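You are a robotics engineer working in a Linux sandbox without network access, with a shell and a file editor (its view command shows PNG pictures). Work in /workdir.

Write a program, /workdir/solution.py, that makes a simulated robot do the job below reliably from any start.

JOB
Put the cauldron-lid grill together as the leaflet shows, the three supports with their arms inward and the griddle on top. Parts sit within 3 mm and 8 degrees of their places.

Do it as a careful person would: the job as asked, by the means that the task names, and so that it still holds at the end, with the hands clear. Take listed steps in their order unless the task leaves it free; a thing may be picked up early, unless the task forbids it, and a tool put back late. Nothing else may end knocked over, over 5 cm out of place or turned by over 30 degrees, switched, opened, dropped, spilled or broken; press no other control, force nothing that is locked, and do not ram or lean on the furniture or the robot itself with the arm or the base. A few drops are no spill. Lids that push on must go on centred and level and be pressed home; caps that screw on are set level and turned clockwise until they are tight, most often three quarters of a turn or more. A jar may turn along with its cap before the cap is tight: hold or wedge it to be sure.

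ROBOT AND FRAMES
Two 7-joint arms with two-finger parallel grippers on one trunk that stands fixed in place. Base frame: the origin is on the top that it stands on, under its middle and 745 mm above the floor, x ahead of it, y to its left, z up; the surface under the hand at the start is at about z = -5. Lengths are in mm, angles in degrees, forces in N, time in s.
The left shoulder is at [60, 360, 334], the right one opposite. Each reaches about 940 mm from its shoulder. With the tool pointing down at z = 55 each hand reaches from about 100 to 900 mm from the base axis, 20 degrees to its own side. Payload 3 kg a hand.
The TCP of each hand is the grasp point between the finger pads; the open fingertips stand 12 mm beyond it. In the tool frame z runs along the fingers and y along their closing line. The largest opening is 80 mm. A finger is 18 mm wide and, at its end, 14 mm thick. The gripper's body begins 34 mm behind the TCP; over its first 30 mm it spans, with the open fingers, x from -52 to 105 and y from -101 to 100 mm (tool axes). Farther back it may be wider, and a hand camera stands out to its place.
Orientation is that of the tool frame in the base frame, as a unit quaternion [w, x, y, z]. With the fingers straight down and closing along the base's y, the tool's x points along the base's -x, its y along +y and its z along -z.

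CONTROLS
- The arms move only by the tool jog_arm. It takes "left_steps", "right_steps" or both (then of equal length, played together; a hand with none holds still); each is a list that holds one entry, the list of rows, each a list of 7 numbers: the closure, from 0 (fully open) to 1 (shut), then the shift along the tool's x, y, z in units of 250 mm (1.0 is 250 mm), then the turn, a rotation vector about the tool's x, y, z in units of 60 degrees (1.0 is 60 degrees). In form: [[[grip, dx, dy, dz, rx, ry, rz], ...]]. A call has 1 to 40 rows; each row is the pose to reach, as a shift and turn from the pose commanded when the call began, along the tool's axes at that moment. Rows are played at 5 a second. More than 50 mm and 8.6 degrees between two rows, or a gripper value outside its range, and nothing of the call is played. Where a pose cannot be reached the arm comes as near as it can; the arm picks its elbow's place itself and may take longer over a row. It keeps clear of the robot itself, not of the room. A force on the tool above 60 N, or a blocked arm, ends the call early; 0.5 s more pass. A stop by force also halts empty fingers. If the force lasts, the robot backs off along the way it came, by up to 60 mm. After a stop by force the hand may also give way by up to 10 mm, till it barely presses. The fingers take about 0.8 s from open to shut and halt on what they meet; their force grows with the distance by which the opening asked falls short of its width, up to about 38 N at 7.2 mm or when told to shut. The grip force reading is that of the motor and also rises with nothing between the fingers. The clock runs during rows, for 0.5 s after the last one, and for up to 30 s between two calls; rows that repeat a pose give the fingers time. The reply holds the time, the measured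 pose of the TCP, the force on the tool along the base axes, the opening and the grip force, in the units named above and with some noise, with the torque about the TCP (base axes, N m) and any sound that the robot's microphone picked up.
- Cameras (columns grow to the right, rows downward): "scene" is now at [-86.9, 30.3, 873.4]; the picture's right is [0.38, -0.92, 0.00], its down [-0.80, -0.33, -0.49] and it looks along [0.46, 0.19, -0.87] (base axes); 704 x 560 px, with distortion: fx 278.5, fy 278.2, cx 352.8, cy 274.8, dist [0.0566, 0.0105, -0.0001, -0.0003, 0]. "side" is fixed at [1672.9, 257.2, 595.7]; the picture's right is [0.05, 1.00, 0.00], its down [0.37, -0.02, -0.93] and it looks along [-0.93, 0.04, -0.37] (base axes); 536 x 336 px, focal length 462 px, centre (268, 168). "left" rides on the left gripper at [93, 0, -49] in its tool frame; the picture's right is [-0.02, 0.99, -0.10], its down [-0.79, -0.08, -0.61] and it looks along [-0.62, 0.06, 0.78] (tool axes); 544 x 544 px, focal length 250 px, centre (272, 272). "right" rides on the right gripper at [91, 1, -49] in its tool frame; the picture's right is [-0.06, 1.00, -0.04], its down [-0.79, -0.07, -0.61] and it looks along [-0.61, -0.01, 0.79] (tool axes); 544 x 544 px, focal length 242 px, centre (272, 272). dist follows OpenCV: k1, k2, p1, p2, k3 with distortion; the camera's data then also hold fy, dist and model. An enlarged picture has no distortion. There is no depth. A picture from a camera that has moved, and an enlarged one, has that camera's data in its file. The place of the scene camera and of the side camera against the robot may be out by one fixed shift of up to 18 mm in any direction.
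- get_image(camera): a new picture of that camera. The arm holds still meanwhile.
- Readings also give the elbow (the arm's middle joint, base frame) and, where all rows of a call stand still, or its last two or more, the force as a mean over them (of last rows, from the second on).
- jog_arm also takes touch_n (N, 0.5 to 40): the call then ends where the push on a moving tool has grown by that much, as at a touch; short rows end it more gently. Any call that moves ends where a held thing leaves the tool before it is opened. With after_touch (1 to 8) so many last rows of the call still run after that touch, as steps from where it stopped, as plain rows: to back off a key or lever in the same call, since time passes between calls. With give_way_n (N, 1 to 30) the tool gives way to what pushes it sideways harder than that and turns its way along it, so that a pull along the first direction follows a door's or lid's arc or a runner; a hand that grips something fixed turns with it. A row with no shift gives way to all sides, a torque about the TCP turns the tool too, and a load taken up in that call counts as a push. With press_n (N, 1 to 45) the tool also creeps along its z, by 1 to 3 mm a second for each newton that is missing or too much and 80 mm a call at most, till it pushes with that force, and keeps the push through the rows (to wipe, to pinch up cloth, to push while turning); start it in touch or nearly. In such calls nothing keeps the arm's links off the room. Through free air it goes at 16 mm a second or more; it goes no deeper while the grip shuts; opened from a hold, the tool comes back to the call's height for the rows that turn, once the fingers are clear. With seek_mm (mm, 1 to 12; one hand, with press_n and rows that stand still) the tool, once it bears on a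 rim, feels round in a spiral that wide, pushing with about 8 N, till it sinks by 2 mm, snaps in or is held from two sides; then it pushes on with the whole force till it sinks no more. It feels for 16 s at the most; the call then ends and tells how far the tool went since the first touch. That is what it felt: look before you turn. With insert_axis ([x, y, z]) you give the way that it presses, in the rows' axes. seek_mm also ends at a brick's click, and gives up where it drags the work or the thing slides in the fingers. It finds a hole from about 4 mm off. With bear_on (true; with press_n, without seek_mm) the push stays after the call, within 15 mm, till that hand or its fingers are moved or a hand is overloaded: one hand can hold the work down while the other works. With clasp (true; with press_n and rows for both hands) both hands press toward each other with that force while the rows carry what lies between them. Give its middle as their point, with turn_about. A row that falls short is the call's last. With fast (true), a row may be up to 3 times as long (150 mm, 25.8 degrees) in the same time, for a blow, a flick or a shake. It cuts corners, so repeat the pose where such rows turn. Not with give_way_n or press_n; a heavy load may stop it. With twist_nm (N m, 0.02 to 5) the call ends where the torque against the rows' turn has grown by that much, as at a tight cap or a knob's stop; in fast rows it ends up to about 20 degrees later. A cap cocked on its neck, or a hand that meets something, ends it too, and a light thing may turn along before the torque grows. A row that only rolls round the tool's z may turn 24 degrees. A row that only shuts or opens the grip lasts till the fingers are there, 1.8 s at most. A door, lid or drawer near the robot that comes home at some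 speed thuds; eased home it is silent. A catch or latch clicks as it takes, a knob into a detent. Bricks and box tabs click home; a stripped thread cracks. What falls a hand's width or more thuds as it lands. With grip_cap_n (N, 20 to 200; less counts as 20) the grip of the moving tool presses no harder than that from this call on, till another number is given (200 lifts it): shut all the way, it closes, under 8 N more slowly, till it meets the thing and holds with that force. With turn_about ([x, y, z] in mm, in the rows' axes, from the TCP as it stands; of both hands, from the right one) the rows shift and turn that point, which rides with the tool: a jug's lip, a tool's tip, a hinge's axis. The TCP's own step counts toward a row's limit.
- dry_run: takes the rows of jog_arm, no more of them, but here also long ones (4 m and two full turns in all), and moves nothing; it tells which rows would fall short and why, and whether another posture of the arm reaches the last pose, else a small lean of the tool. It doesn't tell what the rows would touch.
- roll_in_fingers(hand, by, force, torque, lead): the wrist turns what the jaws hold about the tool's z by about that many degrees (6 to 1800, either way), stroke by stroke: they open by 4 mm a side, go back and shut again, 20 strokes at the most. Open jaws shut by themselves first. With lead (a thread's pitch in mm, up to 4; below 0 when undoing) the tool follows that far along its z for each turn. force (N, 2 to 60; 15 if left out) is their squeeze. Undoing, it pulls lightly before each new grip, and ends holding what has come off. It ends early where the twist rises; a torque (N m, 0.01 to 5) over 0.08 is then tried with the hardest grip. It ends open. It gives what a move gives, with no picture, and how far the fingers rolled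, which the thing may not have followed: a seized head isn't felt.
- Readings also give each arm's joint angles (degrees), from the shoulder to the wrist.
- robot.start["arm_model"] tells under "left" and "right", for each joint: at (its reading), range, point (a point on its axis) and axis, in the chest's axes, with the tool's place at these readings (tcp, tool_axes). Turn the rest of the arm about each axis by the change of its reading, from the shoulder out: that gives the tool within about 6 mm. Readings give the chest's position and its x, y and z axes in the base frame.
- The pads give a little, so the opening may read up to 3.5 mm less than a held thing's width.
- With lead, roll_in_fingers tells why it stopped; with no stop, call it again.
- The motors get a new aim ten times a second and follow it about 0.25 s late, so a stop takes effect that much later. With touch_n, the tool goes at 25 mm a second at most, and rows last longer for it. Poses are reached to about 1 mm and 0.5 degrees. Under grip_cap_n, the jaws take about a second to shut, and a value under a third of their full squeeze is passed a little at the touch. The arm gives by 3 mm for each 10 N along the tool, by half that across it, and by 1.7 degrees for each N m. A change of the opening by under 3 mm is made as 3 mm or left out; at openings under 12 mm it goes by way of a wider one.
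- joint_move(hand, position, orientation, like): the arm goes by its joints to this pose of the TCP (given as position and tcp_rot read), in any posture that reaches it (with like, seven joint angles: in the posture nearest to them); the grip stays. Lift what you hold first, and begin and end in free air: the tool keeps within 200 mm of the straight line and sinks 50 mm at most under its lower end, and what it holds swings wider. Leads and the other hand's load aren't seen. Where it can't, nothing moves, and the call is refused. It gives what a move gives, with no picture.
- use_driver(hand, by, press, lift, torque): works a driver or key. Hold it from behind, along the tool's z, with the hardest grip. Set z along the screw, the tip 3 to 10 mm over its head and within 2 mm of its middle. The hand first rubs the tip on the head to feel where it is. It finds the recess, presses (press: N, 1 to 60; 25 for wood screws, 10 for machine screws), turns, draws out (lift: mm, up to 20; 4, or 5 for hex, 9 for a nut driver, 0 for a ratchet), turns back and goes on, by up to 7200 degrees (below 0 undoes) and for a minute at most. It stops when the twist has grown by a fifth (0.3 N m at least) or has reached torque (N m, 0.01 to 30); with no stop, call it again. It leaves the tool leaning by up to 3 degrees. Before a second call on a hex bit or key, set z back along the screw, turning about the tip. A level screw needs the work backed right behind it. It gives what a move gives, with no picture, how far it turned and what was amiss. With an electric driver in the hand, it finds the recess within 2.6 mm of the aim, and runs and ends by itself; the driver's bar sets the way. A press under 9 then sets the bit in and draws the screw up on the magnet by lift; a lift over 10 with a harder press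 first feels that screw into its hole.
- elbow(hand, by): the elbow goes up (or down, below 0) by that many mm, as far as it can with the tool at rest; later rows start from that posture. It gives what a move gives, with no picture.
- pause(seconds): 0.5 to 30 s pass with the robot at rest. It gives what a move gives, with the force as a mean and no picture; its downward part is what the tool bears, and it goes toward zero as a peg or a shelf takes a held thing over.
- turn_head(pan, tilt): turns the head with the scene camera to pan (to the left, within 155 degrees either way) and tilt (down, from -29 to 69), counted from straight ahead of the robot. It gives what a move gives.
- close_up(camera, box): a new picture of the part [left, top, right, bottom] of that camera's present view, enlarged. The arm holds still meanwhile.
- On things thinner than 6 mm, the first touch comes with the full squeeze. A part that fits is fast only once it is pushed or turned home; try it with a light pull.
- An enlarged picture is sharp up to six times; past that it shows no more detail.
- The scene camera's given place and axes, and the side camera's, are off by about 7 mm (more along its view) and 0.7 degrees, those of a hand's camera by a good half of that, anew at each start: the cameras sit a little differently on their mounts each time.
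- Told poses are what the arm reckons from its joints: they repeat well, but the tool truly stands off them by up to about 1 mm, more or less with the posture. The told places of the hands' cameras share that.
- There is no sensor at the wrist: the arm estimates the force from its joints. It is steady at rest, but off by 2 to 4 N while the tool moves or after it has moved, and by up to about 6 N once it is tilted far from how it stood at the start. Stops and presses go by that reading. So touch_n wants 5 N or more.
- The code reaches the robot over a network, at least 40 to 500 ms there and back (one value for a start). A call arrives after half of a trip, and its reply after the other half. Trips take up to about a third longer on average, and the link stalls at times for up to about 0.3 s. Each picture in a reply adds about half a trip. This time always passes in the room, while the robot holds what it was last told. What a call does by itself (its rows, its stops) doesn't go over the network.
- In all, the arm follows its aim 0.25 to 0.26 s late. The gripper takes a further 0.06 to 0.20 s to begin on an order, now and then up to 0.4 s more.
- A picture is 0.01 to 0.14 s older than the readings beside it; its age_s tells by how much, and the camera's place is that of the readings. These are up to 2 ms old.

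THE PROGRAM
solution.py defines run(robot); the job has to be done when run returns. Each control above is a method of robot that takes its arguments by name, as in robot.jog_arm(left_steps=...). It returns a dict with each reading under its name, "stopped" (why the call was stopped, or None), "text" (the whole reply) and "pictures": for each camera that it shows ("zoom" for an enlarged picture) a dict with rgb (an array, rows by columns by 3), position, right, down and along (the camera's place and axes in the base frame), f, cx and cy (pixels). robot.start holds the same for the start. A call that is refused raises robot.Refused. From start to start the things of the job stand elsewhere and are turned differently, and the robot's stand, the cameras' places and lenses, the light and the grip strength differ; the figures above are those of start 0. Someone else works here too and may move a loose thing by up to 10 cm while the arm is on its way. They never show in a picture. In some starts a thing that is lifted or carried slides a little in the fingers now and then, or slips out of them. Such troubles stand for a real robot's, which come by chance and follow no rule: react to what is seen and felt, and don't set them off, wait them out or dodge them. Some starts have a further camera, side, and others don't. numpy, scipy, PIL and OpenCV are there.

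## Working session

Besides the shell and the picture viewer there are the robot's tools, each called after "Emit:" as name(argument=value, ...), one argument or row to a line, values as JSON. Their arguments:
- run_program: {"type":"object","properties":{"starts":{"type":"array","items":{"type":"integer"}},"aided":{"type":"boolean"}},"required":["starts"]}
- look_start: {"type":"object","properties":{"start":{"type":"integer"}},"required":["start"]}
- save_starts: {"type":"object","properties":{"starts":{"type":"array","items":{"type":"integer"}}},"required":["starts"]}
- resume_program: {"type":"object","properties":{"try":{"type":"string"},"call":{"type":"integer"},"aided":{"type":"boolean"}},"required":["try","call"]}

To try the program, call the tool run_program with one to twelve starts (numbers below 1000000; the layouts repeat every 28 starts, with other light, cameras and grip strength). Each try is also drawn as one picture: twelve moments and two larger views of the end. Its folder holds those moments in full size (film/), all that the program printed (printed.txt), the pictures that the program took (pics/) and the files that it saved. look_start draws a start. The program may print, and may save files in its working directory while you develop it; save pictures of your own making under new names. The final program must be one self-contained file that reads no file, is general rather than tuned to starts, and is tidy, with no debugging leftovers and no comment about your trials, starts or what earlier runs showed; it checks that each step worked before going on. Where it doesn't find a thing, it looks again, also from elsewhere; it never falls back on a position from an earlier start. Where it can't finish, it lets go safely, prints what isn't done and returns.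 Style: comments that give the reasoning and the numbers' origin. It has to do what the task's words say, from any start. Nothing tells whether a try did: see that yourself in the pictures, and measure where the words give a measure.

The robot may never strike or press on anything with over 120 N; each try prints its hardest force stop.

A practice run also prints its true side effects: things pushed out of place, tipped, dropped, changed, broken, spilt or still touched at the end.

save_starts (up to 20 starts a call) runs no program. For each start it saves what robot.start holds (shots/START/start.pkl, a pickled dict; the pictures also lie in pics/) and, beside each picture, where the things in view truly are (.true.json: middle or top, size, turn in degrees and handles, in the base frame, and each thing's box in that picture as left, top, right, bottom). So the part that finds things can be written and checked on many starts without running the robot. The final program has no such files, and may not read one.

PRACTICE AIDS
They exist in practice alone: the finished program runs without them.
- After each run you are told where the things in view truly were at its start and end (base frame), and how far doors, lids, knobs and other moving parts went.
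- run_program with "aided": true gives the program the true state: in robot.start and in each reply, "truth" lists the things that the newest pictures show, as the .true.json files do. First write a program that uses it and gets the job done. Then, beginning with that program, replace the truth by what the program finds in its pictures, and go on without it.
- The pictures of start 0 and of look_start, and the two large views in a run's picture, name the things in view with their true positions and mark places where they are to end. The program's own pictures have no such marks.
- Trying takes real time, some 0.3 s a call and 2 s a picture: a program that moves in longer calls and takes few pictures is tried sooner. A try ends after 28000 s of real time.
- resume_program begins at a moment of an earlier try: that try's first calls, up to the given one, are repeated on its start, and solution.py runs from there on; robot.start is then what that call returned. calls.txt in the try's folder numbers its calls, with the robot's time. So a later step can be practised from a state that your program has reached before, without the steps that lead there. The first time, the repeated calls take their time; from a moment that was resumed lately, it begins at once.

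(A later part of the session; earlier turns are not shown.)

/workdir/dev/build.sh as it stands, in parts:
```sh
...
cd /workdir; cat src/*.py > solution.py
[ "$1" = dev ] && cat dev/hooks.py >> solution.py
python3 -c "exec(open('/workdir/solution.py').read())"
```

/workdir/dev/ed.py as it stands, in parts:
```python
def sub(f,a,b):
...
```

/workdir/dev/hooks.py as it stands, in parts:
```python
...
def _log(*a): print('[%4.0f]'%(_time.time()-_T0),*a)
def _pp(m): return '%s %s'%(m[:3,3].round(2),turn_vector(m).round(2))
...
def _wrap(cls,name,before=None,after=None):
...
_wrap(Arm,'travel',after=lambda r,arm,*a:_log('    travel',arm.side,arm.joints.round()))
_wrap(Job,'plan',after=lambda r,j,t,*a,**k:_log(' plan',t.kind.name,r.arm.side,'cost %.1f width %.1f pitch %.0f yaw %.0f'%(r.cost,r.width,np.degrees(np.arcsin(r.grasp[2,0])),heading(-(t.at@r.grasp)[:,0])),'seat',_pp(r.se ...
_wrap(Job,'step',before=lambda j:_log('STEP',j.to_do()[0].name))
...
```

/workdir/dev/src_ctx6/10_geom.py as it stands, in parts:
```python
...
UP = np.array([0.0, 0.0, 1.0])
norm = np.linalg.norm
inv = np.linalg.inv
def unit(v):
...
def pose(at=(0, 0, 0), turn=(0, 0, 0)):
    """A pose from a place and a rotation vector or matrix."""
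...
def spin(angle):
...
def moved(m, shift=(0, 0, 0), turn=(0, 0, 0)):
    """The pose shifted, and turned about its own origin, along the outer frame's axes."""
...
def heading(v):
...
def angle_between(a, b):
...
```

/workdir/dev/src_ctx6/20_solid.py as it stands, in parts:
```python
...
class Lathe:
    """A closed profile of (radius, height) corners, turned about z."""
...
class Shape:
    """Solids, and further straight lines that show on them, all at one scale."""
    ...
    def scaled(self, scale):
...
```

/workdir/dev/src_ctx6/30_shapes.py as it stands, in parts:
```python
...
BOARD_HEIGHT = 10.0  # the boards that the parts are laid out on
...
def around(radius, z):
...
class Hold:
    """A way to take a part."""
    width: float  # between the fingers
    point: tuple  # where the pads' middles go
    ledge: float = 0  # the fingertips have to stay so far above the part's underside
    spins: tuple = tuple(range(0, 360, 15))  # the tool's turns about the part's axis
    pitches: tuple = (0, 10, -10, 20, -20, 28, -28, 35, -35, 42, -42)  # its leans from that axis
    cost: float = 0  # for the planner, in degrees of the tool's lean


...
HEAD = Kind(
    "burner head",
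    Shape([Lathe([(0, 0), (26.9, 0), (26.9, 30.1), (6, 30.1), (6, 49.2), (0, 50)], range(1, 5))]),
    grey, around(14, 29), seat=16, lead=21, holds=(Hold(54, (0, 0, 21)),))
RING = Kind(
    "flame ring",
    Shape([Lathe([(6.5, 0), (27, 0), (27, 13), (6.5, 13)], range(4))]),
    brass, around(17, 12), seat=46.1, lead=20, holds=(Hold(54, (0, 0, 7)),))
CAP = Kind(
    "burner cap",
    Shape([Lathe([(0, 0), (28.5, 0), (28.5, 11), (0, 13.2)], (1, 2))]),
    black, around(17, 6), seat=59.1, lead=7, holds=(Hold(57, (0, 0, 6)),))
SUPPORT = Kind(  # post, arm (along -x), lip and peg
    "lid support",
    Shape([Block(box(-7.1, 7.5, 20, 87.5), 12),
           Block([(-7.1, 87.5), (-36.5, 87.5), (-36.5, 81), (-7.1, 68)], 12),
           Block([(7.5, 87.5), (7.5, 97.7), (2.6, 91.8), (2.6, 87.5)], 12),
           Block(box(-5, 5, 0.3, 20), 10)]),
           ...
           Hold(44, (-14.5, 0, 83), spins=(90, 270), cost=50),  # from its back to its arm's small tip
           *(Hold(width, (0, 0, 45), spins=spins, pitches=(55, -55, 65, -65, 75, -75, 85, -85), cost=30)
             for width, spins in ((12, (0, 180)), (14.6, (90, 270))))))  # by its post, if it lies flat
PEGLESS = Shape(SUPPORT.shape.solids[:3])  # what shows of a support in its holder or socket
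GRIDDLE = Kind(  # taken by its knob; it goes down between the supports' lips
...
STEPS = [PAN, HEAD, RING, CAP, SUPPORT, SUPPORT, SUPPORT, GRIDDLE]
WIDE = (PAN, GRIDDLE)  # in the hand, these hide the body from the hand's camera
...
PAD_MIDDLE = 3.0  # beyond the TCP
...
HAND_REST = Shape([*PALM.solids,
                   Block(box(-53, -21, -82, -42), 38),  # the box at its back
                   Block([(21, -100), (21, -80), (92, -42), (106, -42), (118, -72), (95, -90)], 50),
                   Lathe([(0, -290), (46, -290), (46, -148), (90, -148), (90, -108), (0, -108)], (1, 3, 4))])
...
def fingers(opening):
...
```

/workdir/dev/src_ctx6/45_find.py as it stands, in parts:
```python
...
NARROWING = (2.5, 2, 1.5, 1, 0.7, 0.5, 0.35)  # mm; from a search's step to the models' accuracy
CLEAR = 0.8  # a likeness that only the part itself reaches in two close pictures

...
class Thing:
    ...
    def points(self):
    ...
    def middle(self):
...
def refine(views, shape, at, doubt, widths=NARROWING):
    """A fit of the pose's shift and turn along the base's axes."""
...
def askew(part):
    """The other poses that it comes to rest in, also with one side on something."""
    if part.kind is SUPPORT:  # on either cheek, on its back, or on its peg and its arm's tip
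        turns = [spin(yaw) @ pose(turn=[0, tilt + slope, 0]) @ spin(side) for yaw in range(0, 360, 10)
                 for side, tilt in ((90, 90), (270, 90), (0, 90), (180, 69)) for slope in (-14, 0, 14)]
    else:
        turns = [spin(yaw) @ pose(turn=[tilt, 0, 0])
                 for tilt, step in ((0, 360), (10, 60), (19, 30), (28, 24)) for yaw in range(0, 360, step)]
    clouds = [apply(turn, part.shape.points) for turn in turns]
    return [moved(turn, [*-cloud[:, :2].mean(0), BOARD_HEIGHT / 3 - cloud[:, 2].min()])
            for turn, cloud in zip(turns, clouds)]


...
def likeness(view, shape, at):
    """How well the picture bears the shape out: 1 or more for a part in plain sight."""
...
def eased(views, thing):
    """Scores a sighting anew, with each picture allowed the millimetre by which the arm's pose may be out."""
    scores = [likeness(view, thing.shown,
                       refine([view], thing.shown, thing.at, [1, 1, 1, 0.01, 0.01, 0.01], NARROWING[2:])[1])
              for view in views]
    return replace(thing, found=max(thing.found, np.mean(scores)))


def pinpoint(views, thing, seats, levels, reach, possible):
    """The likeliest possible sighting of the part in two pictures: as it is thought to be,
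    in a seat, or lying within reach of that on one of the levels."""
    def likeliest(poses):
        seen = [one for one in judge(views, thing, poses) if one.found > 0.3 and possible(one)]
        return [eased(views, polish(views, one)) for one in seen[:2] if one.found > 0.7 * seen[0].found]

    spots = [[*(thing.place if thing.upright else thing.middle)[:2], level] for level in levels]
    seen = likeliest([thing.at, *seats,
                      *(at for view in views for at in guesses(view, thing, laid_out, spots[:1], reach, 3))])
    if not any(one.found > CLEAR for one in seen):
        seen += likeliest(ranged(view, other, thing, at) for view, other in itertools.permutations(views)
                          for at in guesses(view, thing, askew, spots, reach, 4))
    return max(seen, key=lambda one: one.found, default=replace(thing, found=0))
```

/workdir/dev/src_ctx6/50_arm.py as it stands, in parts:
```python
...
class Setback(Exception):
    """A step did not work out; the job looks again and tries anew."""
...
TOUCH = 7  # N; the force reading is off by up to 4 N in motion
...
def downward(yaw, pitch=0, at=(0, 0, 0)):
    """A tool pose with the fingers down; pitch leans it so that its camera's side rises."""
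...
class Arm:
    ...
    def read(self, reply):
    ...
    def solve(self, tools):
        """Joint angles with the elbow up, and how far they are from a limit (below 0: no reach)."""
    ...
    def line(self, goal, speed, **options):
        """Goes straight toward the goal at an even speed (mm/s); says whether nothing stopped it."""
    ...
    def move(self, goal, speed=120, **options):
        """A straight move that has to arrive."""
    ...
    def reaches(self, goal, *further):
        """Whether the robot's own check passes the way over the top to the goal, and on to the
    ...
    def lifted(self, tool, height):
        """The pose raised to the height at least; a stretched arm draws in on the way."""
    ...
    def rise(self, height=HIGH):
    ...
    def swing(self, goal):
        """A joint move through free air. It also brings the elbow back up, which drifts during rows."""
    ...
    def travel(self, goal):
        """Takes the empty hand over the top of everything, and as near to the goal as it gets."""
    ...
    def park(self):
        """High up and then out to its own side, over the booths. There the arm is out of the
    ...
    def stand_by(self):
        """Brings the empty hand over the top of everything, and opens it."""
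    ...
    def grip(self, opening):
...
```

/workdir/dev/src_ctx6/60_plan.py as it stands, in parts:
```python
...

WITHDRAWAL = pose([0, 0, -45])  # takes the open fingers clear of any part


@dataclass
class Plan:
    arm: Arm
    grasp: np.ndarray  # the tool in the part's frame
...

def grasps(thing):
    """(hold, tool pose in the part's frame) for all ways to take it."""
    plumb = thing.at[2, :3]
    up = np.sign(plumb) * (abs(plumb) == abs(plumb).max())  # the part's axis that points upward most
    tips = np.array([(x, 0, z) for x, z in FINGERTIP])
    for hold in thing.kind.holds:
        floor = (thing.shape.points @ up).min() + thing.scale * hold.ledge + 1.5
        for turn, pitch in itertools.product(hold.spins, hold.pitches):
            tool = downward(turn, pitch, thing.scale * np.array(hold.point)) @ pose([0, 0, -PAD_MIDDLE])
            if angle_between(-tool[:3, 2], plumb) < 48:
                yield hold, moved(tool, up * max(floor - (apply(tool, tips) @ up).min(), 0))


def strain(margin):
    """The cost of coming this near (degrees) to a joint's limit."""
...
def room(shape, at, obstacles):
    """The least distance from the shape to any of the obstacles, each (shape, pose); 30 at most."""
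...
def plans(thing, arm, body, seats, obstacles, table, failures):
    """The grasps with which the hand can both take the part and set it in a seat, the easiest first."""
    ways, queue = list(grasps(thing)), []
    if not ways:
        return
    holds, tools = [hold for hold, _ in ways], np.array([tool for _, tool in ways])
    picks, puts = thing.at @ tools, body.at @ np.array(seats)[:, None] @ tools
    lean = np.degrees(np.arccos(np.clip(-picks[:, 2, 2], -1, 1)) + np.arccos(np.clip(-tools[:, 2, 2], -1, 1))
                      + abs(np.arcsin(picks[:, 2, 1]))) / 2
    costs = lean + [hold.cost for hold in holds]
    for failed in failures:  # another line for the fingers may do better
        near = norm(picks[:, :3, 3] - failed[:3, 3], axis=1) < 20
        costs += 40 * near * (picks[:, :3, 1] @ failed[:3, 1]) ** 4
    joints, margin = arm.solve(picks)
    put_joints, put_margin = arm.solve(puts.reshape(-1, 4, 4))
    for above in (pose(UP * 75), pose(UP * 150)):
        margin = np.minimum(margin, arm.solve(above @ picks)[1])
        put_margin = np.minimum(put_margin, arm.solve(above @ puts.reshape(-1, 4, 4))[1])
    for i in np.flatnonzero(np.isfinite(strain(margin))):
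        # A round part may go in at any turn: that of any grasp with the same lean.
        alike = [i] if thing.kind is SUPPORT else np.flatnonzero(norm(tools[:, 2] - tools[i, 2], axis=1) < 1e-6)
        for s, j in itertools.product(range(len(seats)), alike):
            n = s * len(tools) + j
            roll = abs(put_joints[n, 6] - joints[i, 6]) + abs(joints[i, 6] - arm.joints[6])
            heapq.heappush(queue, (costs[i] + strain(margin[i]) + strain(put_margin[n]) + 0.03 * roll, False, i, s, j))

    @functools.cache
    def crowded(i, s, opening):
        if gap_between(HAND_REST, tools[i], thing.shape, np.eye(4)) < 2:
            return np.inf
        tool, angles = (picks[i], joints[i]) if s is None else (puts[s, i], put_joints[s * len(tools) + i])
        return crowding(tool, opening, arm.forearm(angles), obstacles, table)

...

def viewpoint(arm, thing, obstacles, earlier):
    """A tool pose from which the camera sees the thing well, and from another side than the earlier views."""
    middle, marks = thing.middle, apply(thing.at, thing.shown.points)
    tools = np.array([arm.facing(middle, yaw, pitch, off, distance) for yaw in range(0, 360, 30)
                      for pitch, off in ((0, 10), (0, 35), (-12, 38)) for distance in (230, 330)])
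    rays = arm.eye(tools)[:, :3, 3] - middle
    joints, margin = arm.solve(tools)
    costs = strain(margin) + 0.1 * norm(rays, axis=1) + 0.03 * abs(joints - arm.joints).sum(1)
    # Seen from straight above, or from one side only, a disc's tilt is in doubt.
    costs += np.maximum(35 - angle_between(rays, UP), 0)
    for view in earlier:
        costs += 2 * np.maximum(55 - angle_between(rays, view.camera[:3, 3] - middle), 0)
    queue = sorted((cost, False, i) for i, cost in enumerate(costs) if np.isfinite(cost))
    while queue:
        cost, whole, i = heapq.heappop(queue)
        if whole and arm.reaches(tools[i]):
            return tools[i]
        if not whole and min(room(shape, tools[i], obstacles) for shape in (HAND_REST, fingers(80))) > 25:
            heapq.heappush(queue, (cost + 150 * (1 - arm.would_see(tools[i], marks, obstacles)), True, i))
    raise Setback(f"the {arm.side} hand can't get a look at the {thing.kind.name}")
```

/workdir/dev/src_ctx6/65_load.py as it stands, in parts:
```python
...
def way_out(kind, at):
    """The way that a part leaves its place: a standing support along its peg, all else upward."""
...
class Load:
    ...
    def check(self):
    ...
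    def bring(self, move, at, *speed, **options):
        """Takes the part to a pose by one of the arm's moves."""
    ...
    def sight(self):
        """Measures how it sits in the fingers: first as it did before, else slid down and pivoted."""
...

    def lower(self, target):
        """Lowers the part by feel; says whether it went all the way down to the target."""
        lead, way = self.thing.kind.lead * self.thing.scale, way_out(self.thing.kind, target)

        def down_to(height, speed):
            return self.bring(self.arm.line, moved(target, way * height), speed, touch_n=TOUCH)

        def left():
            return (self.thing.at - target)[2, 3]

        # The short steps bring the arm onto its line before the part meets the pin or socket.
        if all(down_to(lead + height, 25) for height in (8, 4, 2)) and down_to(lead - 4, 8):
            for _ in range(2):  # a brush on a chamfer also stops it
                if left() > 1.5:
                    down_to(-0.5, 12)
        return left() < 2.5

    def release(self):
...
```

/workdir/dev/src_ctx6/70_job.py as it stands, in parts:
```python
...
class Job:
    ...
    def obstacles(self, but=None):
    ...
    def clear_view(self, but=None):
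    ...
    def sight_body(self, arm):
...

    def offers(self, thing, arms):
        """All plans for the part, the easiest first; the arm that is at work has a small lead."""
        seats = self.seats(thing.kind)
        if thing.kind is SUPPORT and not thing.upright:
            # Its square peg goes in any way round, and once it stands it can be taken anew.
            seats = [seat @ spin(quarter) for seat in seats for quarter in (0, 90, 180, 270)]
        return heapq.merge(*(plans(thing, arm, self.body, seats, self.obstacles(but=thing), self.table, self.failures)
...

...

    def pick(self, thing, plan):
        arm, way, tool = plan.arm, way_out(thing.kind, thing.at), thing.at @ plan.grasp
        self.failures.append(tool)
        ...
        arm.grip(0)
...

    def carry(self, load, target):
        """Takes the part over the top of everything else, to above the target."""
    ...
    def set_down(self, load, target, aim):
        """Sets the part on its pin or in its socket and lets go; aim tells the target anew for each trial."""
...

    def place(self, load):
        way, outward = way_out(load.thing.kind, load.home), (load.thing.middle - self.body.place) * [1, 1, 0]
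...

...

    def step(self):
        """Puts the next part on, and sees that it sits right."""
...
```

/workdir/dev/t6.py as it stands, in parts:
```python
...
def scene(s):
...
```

```bash
cd /workdir && python3 - <<'E'
exec(open('/workdir/dev/ed.py').read())
f='src/30_shapes.py'
sub(f,'''    pitches: tuple = (0, 10, -10, 20, -20, 28, -28, 35, -35, 42, -42)  # its leans from that axis
''','''    sides: tuple = (0,)  # where it comes from: the part's top (0), a side (90, 270) or its foot (180)
''')
sub(f,'''seat=16, lead=21, holds=(Hold(54, (0, 0, 21)),))''','''seat=16, lead=21,
    holds=(Hold(54, (0, 0, 21)), Hold(54, (0, 0, 10), sides=(90, 270))))''')
sub(f,'''seat=59.1, lead=7, holds=(Hold(57, (0, 0, 6)),))
''','''seat=59.1, lead=7, holds=(Hold(57, (0, 0, 6), sides=(0, 180)),))
CAP_HOLE = Shape([Lathe([(0, 0), (6.5, 0), (0, 2)], (1,))])  # in its underside
''')
sub(f,'''           *(Hold(width, (0, 0, 45), spins=spins, pitches=(55, -55, 65, -65, 75, -75, 85, -85), cost=30)
             for width, spins in ((12, (0, 180)), (14.6, (90, 270))))))  # by its post, if it lies flat
''','''           *(Hold(width, (0, 0, z), spins, sides=(90, 270), cost=30)  # by its post, if it lies flat
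             for width, spins in ((12, (0, 180)), (14.6, (90, 270))) for z in (28, 40))))
''')
f='src/45_find.py'
sub(f,'''        turns = [spin(yaw) @ pose(turn=[tilt, 0, 0])
                 for tilt, step in ((0, 360), (10, 60), (19, 30), (28, 24)) for yaw in range(0, 360, step)]
''','''        tilts = [(0, 360), (10, 60), (19, 30), (28, 24)] + [(90, 18)] * (part.kind is HEAD)
        turns = [spin(yaw) @ pose(turn=[tilt, 0, 0]) for tilt, step in tilts for yaw in range(0, 360, step)]
''')
sub(f,'''def pinpoint(''','''def which_way_up(views, cap):
    """The cap has the same outline either way up; its hole shows only if it has turned over."""
    over, right = sorted([cap.at, cap.at @ pose(UP * 11 * cap.scale, [180, 0, 0])], key=lambda at: at[2, 2])
    found = refine(views, CAP_HOLE.scaled(cap.scale), over, SHIFT_ONLY, NARROWING[1:-1])[0]
    return replace(cap, at=over if found > 0.4 else right)


def pinpoint(''')
sub(f,'''    scores = [likeness(view, thing.shown,
                       refine([view], thing.shown, thing.at, [1, 1, 1, 0.01, 0.01, 0.01], NARROWING[2:])[1])
''','''    scores = [likeness(view, thing.shown, refine([view], thing.shown, thing.at, SHIFT_ONLY, NARROWING[2:])[1])
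''')
sub(f,'''CLEAR = 0.8''','''SHIFT_ONLY = (1, 1, 1, 0.01, 0.01, 0.01)  # the doubt of a pose that may just be a millimetre out
CLEAR = 0.8''')
sub(f,'''    return max(seen, key=lambda one: one.found, default=replace(thing, found=0))
''','''    best = max(seen, key=lambda one: one.found, default=replace(thing, found=0))
    return which_way_up(views, best) if thing.kind is CAP else best
''')
f='src/60_plan.py'
sub(f,'''WITHDRAWAL = pose([0, 0, -45])  # takes the open fingers clear of any part
''','''WITHDRAWAL = pose([0, 0, -45])  # takes the open fingers clear of any part
STAND_OFF = pose([0, 0, -130])  # takes a hand clear of the other one
MID_AIR = (500, 0, 450)  # where both hands reach well, and clear the leaflet even when level
PITCHES = (0, 10, -10, 20, -20, 28, -28, 35, -35, 42, -42)
MOST_LEAN = 48  # beyond it, the wrist comes down to the things on the table
''')
sub(f,'''def grasps(thing):''','''def lean(tools):
    return angle_between(-tools[..., :3, 2], UP)


def grasps(thing):''')
sub(f,'''        for turn, pitch in itertools.product(hold.spins, hold.pitches):
            tool = downward(turn, pitch, thing.scale * np.array(hold.point)) @ pose([0, 0, -PAD_MIDDLE])
            if angle_between(-tool[:3, 2], plumb) < 48:
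''','''        for turn, side, pitch in itertools.product(hold.spins, hold.sides, PITCHES):
            tool = downward(turn, side + pitch, thing.scale * np.array(hold.point)) @ pose([0, 0, -PAD_MIDDLE])
            if lean(thing.at @ tool) < MOST_LEAN - 0.1:
''')
sub(f,'lean(thing.at @ tool) < MOST_LEAN - 0.1','lean(thing.at @ tool) < MOST_LEAN and (side == 0 or not thing.upright)')
between(f,'    lean = np.degrees(np.arccos(np.clip(-picks','    for failed in failures','''    costs = (lean(picks) + abs(np.degrees(np.arcsin(picks[:, 2, 1])))) / 2 + [hold.cost for hold in holds]
''')
sub(f,'''    for i in np.flatnonzero(np.isfinite(strain(margin))):
''','''    costs += strain(margin)
    put_costs = strain(put_margin) + np.where(lean(puts) < MOST_LEAN, lean(puts) / 2, np.inf).ravel()
    for i in np.flatnonzero(np.isfinite(costs)):
''')
sub(f,'''(costs[i] + strain(margin[i]) + strain(put_margin[n]) + 0.03 * roll, False, i, s, j))''','''(costs[i] + put_costs[n] + 0.03 * roll, False, i, s, j))''')
sub(f,'''def viewpoint(''','''def hands_gap(first, second):
    """The least distance between two plans' hands on one part, as the second comes and the first leaves."""
    back = pose([0, 0, -20])
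    return min(room(shape, one, [(fingers(second.opening), other), (HAND_REST, other)])
               for one, other in ((first.grasp, second.grasp @ back), (first.grasp, second.grasp),
                                  (first.grasp @ back, second.grasp))
               for shape in (fingers(first.opening), HAND_REST))


def meeting(first, second):
    """The part's pose in mid-air at which both plans' hands come to it from their own sides."""
    between, across = (first.grasp - second.grasp)[:3, 2], [1e-3, -first.arm.outward, 0]
    level = pose(turn=unit(np.cross(between, across)) * angle_between(between, across))
    poses = np.array([pose(MID_AIR, [0, roll, 0]) @ level for roll in range(0, 360, 15)])
    return poses[np.argmin(sum(strain(plan.arm.solve(tools)[1]) + lean(tools) for plan in (first, second)
                               for tools in (poses @ plan.grasp, poses @ plan.grasp @ STAND_OFF)))]


def viewpoint(''')
f='src/65_load.py'
sub(f,'''    def lower(self, target):''','''    def pass_on(self, plan):
        """Hands the part over in mid-air, and returns it as the other hand's load."""
        taker, idle = plan.arm, plan
        self.arm.rise(MID_AIR[2])
        self.check()
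        self.bring(self.arm.swing, meeting(self.plan, plan))
        self.sight()
        if hands_gap(replace(self.plan, grasp=inv(self.held)), plan) < 1:
            raise Setback(f"the {self.thing.kind.name} has slid too far to be handed over")
        tool = self.thing.at @ plan.grasp
        taker.stand_by()
        try:
            taker.swing(tool @ STAND_OFF)
            taker.grip(plan.opening)
            for goal in (tool @ WITHDRAWAL, tool):
                taker.move(goal, touch_n=TOUCH)
            taker.grip(0)
            load = Load(self.thing, plan)
            load.check()
            self.release()
            idle = self.plan
        finally:
            idle.arm.grip(idle.opening)
            idle.arm.line(idle.arm.tool @ STAND_OFF, 60)
            idle.arm.park()
        return load

    def lower(self, target):''')
f='src/70_job.py'
between(f,'    def offers(self','    def pick(self','''    def offers(self, thing, at, seats, arms):
        """Plans to take the part from a pose to one of the seats: first those of the arm
        that has the easiest. The arm that is already at work has a small lead."""
        streams = [plans(replace(thing, at=at), arm, self.body, seats, self.obstacles(but=thing),
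                         self.table, self.failures) for arm in arms]
        heads = [(plan, stream) for stream in streams for plan in itertools.islice(stream, 1)]
        for plan, stream in sorted(heads, key=lambda head: head[0].cost + 10 * head[0].arm.parked):
            yield plan
            yield from itertools.islice(stream, 40)

    def handiest(self, thing):
        return min(self.arms, key=lambda arm: abs(norm(thing.place - arm.shoulder) - 600))

    def prospect(self, thing):
        """How hard the part looks to put on, the arm for it, and the part."""
        best = next(self.offers(thing, thing.at, self.seats(thing.kind), self.arms), None)
        return (best.cost, best.arm, thing) if best else (np.inf, self.handiest(thing), thing)

    def passes(self, plan, at):
        """Whether the robot's own check lets the hand down to the part at that pose, give or take 4 mm."""
        self.clear_view(but=plan.arm)
        shifts = (UP * 150, *around(4, 60), *around(4, -2))
        return plan.arm.reaches(*(moved(at @ plan.grasp, shift) for shift in shifts))

    def plan(self, thing):
        """The easiest plan for the part, as a list. If no one grasp will do both where it lies and
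        where it goes, as when it has fallen over, there are two: one hand passes it to the other."""
        seats = self.seats(thing.kind)
        for plan in self.offers(thing, thing.at, seats, self.arms):
            if self.passes(plan, thing.at) and self.passes(plan, self.body.at @ plan.seat):
                return [plan]

        @functools.cache
        def takers(giver):
            arms = [arm for arm in self.arms if arm is not giver]
            found = [plan for seat in seats for plan in self.offers(thing, self.body.at @ seat, [seat], arms)]
            found = (plan for plan in sorted(found, key=lambda plan: plan.cost)
                     if self.passes(plan, self.body.at @ plan.seat))
            if thing.kind is SUPPORT:
                return list(itertools.islice(found, 24))
            # A round part may be taken at any turn, so one plan for each lean is enough.
            leans = {round(plan.grasp[2, 0], 2): plan for plan in reversed(list(found))}
            return [replace(plan, grasp=spin(turn) @ plan.grasp, seat=plan.seat @ spin(-turn))
                    for plan in sorted(leans.values(), key=lambda plan: plan.cost) for turn in range(0, 360, 15)]

        for first in self.offers(thing, thing.at, [inv(self.body.at) @ thing.at], self.arms):
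            second = next((plan for plan in takers(first.arm) if hands_gap(first, plan) > 8), None)
            if second and self.passes(first, thing.at):
                return [first, second]
        raise Setback(f"neither hand can take the {thing.kind.name} as it lies")

''')
between(f,'    def place(self, load):','    def step(self)','''    def lift(self, load):
        way, outward = way_out(load.thing.kind, load.home), (load.thing.middle - self.body.place) * [1, 1, 0]
        if load.thing.kind in (RING, CAP) and 25 < norm(outward) < 65:
            way = unit(outward) + 0.7 * UP  # it has fallen into the pan, with an edge under the head
        load.bring(load.arm.move, moved(load.home, unit(way) * 25), 30)
        self.carry(load, load.thing.at)
        load.sight()

    def place(self, load):
        self.carry(load, self.body.at @ load.plan.seat)
        load.sight()
        if load.thing.kind not in WIDE:
            self.sight_body(load.arm)
        self.carry(load, self.body.at @ load.plan.seat)
        self.set_down(load, self.body.at @ load.plan.seat, self.aim)

    def put_on(self, thing):
        """Takes the part to its seat, or back where it was if that fails. Returns the arm that did it."""
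        first, *further = self.plan(thing)
        if thing.kind in WIDE:
            first.arm.travel(moved(self.body.at @ first.seat @ first.grasp, UP * 110))
            self.sight_body(first.arm)
        load = self.pick(thing, first)
        spot = [*thing.middle[:2], thing.points[:, 2].min()]
        try:
            self.lift(load)
            for plan in further:
                load = load.pass_on(plan)
                load.home = pose(spot, self.body.at @ plan.seat)
                plan.arm.swing(plan.arm.lifted(self.body.at @ plan.seat @ plan.grasp, MID_AIR[2]))
                load.check()
                load.sight()
            self.place(load)
        except self.troubles:
            if load.gripped:
                self.carry(load, load.home)
                self.set_down(load, load.home, lambda load: load.home)
            else:  # it has fallen, so the search begins below the hand
                thing.at = moved(thing.at, UP * (self.table + BOARD_HEIGHT - thing.points[:, 2].min()))
            raise
        return load.arm

''')
f='dev/hooks.py'
sub(f,"_wrap(Job,'plan',after=lambda r,j,t,*a,**k:_log(","_wrap(Job,'plan',after=lambda rs,j,t,*a,**k:[_log(")
sub(f,"'seat',_pp(r.seat)))","'seat',_pp(r.seat)) for r in rs])")
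E
dev/build.sh dev; cat dev/t12.py dev/x_drop.py; sed -n 1,14p dev/t6.py
```

```text
# feasibility of plans for lying supports
__name__='x'
exec(open('/workdir/dev/t6.py').read())
rng=np.random.default_rng(1)
_c=crowding; LOG=[]
def crowding(tool,*a):
    r=_c(tool,*a); LOG.append((tool[2,3]>60,np.isfinite(r))); return r
for s in [int(a) for a in sys.argv[1:]]:
    j=scene(s); print(s,end=': ')
    for kind in STEPS[:4]:
        for t in [t for t in j.loose if t.kind is kind]:
            j.loose.remove(t); t.at=j.body.at@j.seats(kind)[0]; j.placed.append(t)
    sup=sorted([t for t in j.loose if t.kind is SUPPORT],key=lambda t:-norm(t.place))
    for t in sup[:2]:
        j.loose.remove(t); S=j.seats(SUPPORT); t.at=j.body.at@S[rng.integers(len(S))]; j.placed.append(t)
    t=sup[2]; home=t.place.copy(); A=askew(t); h=heading(-t.at[:,0])
    for side in (0,1,3,2):
      for d in (-40,0,40):
            a=A[int((h+d)%360//10)*12+side*3+1]; t.at=moved(a,[*(home[:2]+66*unit(a[:2,2])),j.table+6.7]); LOG.clear()
            p=next(j.offers(t,j.arms),None)
            print('%s'%('ch' if abs(t.at[2,1])>.5 else 'arch' if t.at[2,0]>0 else 'back'),'c%.0f p%.0f;'%(p.cost,np.degrees(np.arcsin(p.grasp[2,0]))) if p else 'NO %s;'%' '.join('%d/%d'%(sum(ok for w,ok in LOG if w==k),sum(w==k for w,ok in LOG)) for k in (0,1)),end=' ')
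    print(flush=True)
_rng=[None]; _DROPPED=[]
def _place(j,load,_old=Job.place):
    if _rng[0] is None: _rng[0]=np.random.default_rng(int(abs(j.body.place[0])*100))
    r=_rng[0]
    if load.thing.kind is SUPPORT and load.thing.place[2]<30 and load.thing.upright and len(_DROPPED)<3:
        _DROPPED.append(1)
        load.bring(load.arm.move, moved(load.home, way_out(SUPPORT, load.home) * 25), 30)
        load.bring(load.arm.move, moved(load.thing.at,[*r.uniform(-6,6,2),r.uniform(10,80)]))
        load.arm.opening=load.plan.opening; load.arm.play([load.arm.tool]); _log('FORCED DROP'); load.check()
    return _old(j,load)
Job.place=_place
exec(open('/workdir/dev/lib.py').read())
class R: Refused=KeyError
def scene(s):
    r=R(); r.start=pickle.load(open('/workdir/shots/%d/start.pkl'%s,'rb')); r.start.setdefault('stopped',None)
    import json
    T={}
    for f in glob.glob('/workdir/shots/%d/**/*.true.json'%s,recursive=True):
        d=json.load(open(f)); d=d['things'] if isinstance(d,dict) else d
        for t in d: T[t['name'],tuple(t['centre'])]=t
    j=Job(r); T=list(T.values())
    t=[t for t in T if t['name']=='grill body'][0]
    k=t['size'][1]/208; table=t['foot_top_z'][0]
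    c=apply(pose(t['centre'],[0,0,t['yaw']]),[0,4.2,0]); j.body=Thing(GRILL,pose([c[0],c[1],table+50*k],[0,0,t['yaw']]),k)
    for t in T:
```

```bash
cd /workdir && sed -i 's/j.offers(t,j.arms)/j.offers(t,t.at,j.seats(t.kind),j.arms)/' dev/t6.py && cat > dev/t12.py <<'E'
# feasibility of handover plans: t12.py STARTS
__name__='x'
exec(open('/workdir/dev/t6.py').read())
rng=np.random.default_rng(1)
Job.passes=lambda *a:True
def go(j,t,l):
    t0=time.time()
    try:
        P=j.plan(t); o='/'.join('c%.0f a%.0f'%(p.cost,lean(p.grasp)) for p in P)
        if len(P)>1:
            H=meeting(*P); o+=' m%.0f l%.0f'%(min(p.arm.solve([H@p.grasp])[1][0] for p in P),max(lean(H@p.grasp) for p in P))
    except Setback: o='NO'
    print(l,o,'%.0fs;'%(time.time()-t0),end=' ',flush=True)
for s in [int(a) for a in sys.argv[1:]]:
    j=scene(s); print(s,end=': ')
    for kind in STEPS[:4]:
        for t in [t for t in j.loose if t.kind is kind]:
            if kind is CAP: t.at=t.at@pose(UP*13,[180,0,0]); go(j,t,'cap')
            if kind is HEAD: t.at=moved(askew(t)[-3],[*t.place[:2],j.table+6.7]); go(j,t,'head')
            j.loose.remove(t); t.at=j.body.at@j.seats(kind)[0]; j.placed.append(t)
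    sup=sorted([t for t in j.loose if t.kind is SUPPORT],key=lambda t:-norm(t.place))
    for t in sup[:2]:
        j.loose.remove(t); S=j.seats(SUPPORT); t.at=j.body.at@S[rng.integers(len(S))]; j.placed.append(t)
    t=sup[2]; home=t.place.copy(); A=askew(t); h=heading(-t.at[:,0])
    for side in (0,1,3,2):
      for d in (-40,40):
            a=A[int((h+d)%360//10)*12+side*3+1]; t.at=moved(a,[*(home[:2]+66*unit(a[:2,2])),j.table+6.7])
            go(j,t,'ch' if abs(t.at[2,1])>.5 else 'arch' if t.at[2,0]>0 else 'back')
    print(flush=True)
E
(python3 dev/t12.py 0 15 > /tmp/1.txt 2>&1 & python3 dev/t12.py 14 22 > /tmp/2.txt 2>&1; wait); cat /tmp/1.txt /tmp/2.txt
```

```text
0: head c43 a125/c15 a10 m29 l72 17s; cap c1 a180/c8 a0 m40 l90 2s; Traceback (most recent call last):
  File "/workdir/dev/t12.py", line 28, in <module>
    go(j,t,'ch' if abs(t.at[2,1])>.5 else 'arch' if t.at[2,0]>0 else 'back')
    ~~^^^^^^^^^^^^^^^^^^^^^^^^^^^^^^^^^^^^^^^^^^^^^^^^^^^^^^^^^^^^^^^^^^^^^^
  File "/workdir/dev/t12.py", line 9, in go
    P=j.plan(t); o='/'.join('c%.0f a%.0f'%(p.cost,lean(p.grasp)) for p in P)
  File "/workdir/src/70_job.py", line 224, in plan
    for plan in self.offers(thing, thing.at, seats, self.arms):
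                ~~~~~~~~~~~^^^^^^^^^^^^^^^^^^^^^^^^^^^^^^^^^^^
  File "/workdir/src/70_job.py", line 201, in offers
    heads = [(plan, stream) for stream in streams for plan in itertools.islice(stream, 1)]
                                                              ~~~~~~~~~~~~~~~~^^^^^^^^^^^
  File "/workdir/src/60_plan.py", line 70, in plans
    ways, queue = list(grasps(thing)), []
                  ~~~~^^^^^^^^^^^^^^^
  File "/workdir/src/60_plan.py", line 33, in grasps
    floor = (thing.shape.points @ up).min() + thing.scale * hold.ledge + 1.5
                                              ~~~~~~~~~~~~^~~~~~~~~~~~
TypeError: can't multiply sequence by non-int of type 'float'
14: head NO 5s; cap c1 a180/c8 a0 m40 l90 3s; Traceback (most recent call last):
  File "/workdir/dev/t12.py", line 28, in <module>
    go(j,t,'ch' if abs(t.at[2,1])>.5 else 'arch' if t.at[2,0]>0 else 'back')
    ~~^^^^^^^^^^^^^^^^^^^^^^^^^^^^^^^^^^^^^^^^^^^^^^^^^^^^^^^^^^^^^^^^^^^^^^
  File "/workdir/dev/t12.py", line 9, in go
    P=j.plan(t); o='/'.join('c%.0f a%.0f'%(p.cost,lean(p.grasp)) for p in P)
  File "/workdir/src/70_job.py", line 224, in plan
    for plan in self.offers(thing, thing.at, seats, self.arms):
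                ~~~~~~~~~~~^^^^^^^^^^^^^^^^^^^^^^^^^^^^^^^^^^^
  File "/workdir/src/70_job.py", line 201, in offers
    heads = [(plan, stream) for stream in streams for plan in itertools.islice(stream, 1)]
                                                              ~~~~~~~~~~~~~~~~^^^^^^^^^^^
  File "/workdir/src/60_plan.py", line 70, in plans
    ways, queue = list(grasps(thing)), []
                  ~~~~^^^^^^^^^^^^^^^
  File "/workdir/src/60_plan.py", line 33, in grasps
    floor = (thing.shape.points @ up).min() + thing.scale * hold.ledge + 1.5
                                              ~~~~~~~~~~~~^~~~~~~~~~~~
TypeError: can't multiply sequence by non-int of type 'float'
```

```bash
cd /workdir && sed -i 's/Hold(width, (0, 0, z), spins, sides/Hold(width, (0, 0, z), spins=spins, sides/' src/30_shapes.py && (python3 dev/t12.py 0 15 > /tmp/1.txt 2>&1 & python3 dev/t12.py 14 22 > /tmp/2.txt 2>&1; wait); tail -n 4 /tmp/1.txt /tmp/2.txt
```

```text
==> /tmp/1.txt <==
0: head c43 a125/c15 a10 m29 l72 16s; cap c1 a180/c8 a0 m40 l90 2s; ch c53 a100/c44 a20 m48 l50 1s; ch c59 a70/c134 a20 m56 l45 1s; ch c54 a100/c44 a20 m28 l50 2s; ch c63 a70/c207 a0 m58 l35 2s; arch c55 a80/c44 a20 m25 l50 1s; arch NO 4s; back c53 a100/c44 a20 m53 l40 1s; back c123 a80/c213 a10 m51 l45 2s; 
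15: head c39 a125/c16 a10 m29 l72 13s; cap c1 a180/c8 a0 m40 l90 3s; ch NO 2s; ch c48 a80/c150 a20 m25 l50 2s; ch NO 2s; ch c52 a80/c304 a35 m29 l58 2s; arch NO 1s; arch c47 a42 0s; back NO 1s; back c246 a90/c167 a0 m53 l45 3s; 

==> /tmp/2.txt <==
14: head NO 5s; cap c1 a180/c8 a0 m40 l90 3s; ch c34 a90/c5 a0 m53 l45 2s; ch c31 a90/c128 a20 m30 l55 2s; ch c35 a90/c5 a0 m35 l45 2s; ch c32 a90/c126 a20 m31 l55 2s; arch c45 a80/c13 a10 m57 l35 2s; arch c43 a42 0s; back c34 a90/c5 a0 m53 l45 2s; back c32 a90/c26 a20 m35 l55 1s; 
22: head c43 a125/c15 a10 m45 l65 17s; cap c17 a170/c8 a0 m23 l85 5s; ch c54 a110/c82 a0 m31 l55 1s; ch c53 a80/c83 a0 m57 l40 1s; ch c65 a118/c82 a0 m35 l59 1s; ch c80 a110/c87 a0 m29 l55 1s; arch c55 a90/c48 a28 m32 l59 1s; arch c112 a90/c13 a10 m30 l50 4s; back c65 a118/c4 a0 m35 l59 1s; back c72 a110/c4 a0 m26 l55 1s; 
```

```bash
cd /workdir && wc -l src/*.py dev/*.py
```

```text
    14 src/00_doc.py
    70 src/10_geom.py
   136 src/20_solid.py
   146 src/30_shapes.py
   195 src/40_vision.py
   227 src/45_find.py
   270 src/50_arm.py
    36 src/55_calib.py
   154 src/60_plan.py
   101 src/65_load.py
   385 src/70_job.py
    73 dev/base.py
     4 dev/ed.py
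     6 dev/g5.py
    30 dev/geo0.py
    53 dev/geo1.py
    26 dev/geo2.py
    37 dev/geo3.py
    20 dev/geo4.py
    14 dev/gm.py
    97 dev/hooks.py
    38 dev/lib.py
    12 dev/mont.py
     8 dev/run_collect.py
    22 dev/run_x.py
    10 dev/summ.py
    14 dev/t1.py
    15 dev/t10.py
    15 dev/t11.py
    29 dev/t12.py
    18 dev/t13.py
    14 dev/t14.py
    22 dev/t2.py
    26 dev/t3.py
    13 dev/t4.py
    13 dev/t5.py
    39 dev/t6.py
    10 dev/t7.py
    24 dev/t8.py
    10 dev/t9.py
    11 dev/x_drop.py
     4 dev/x_lean.py
  2461 total
```

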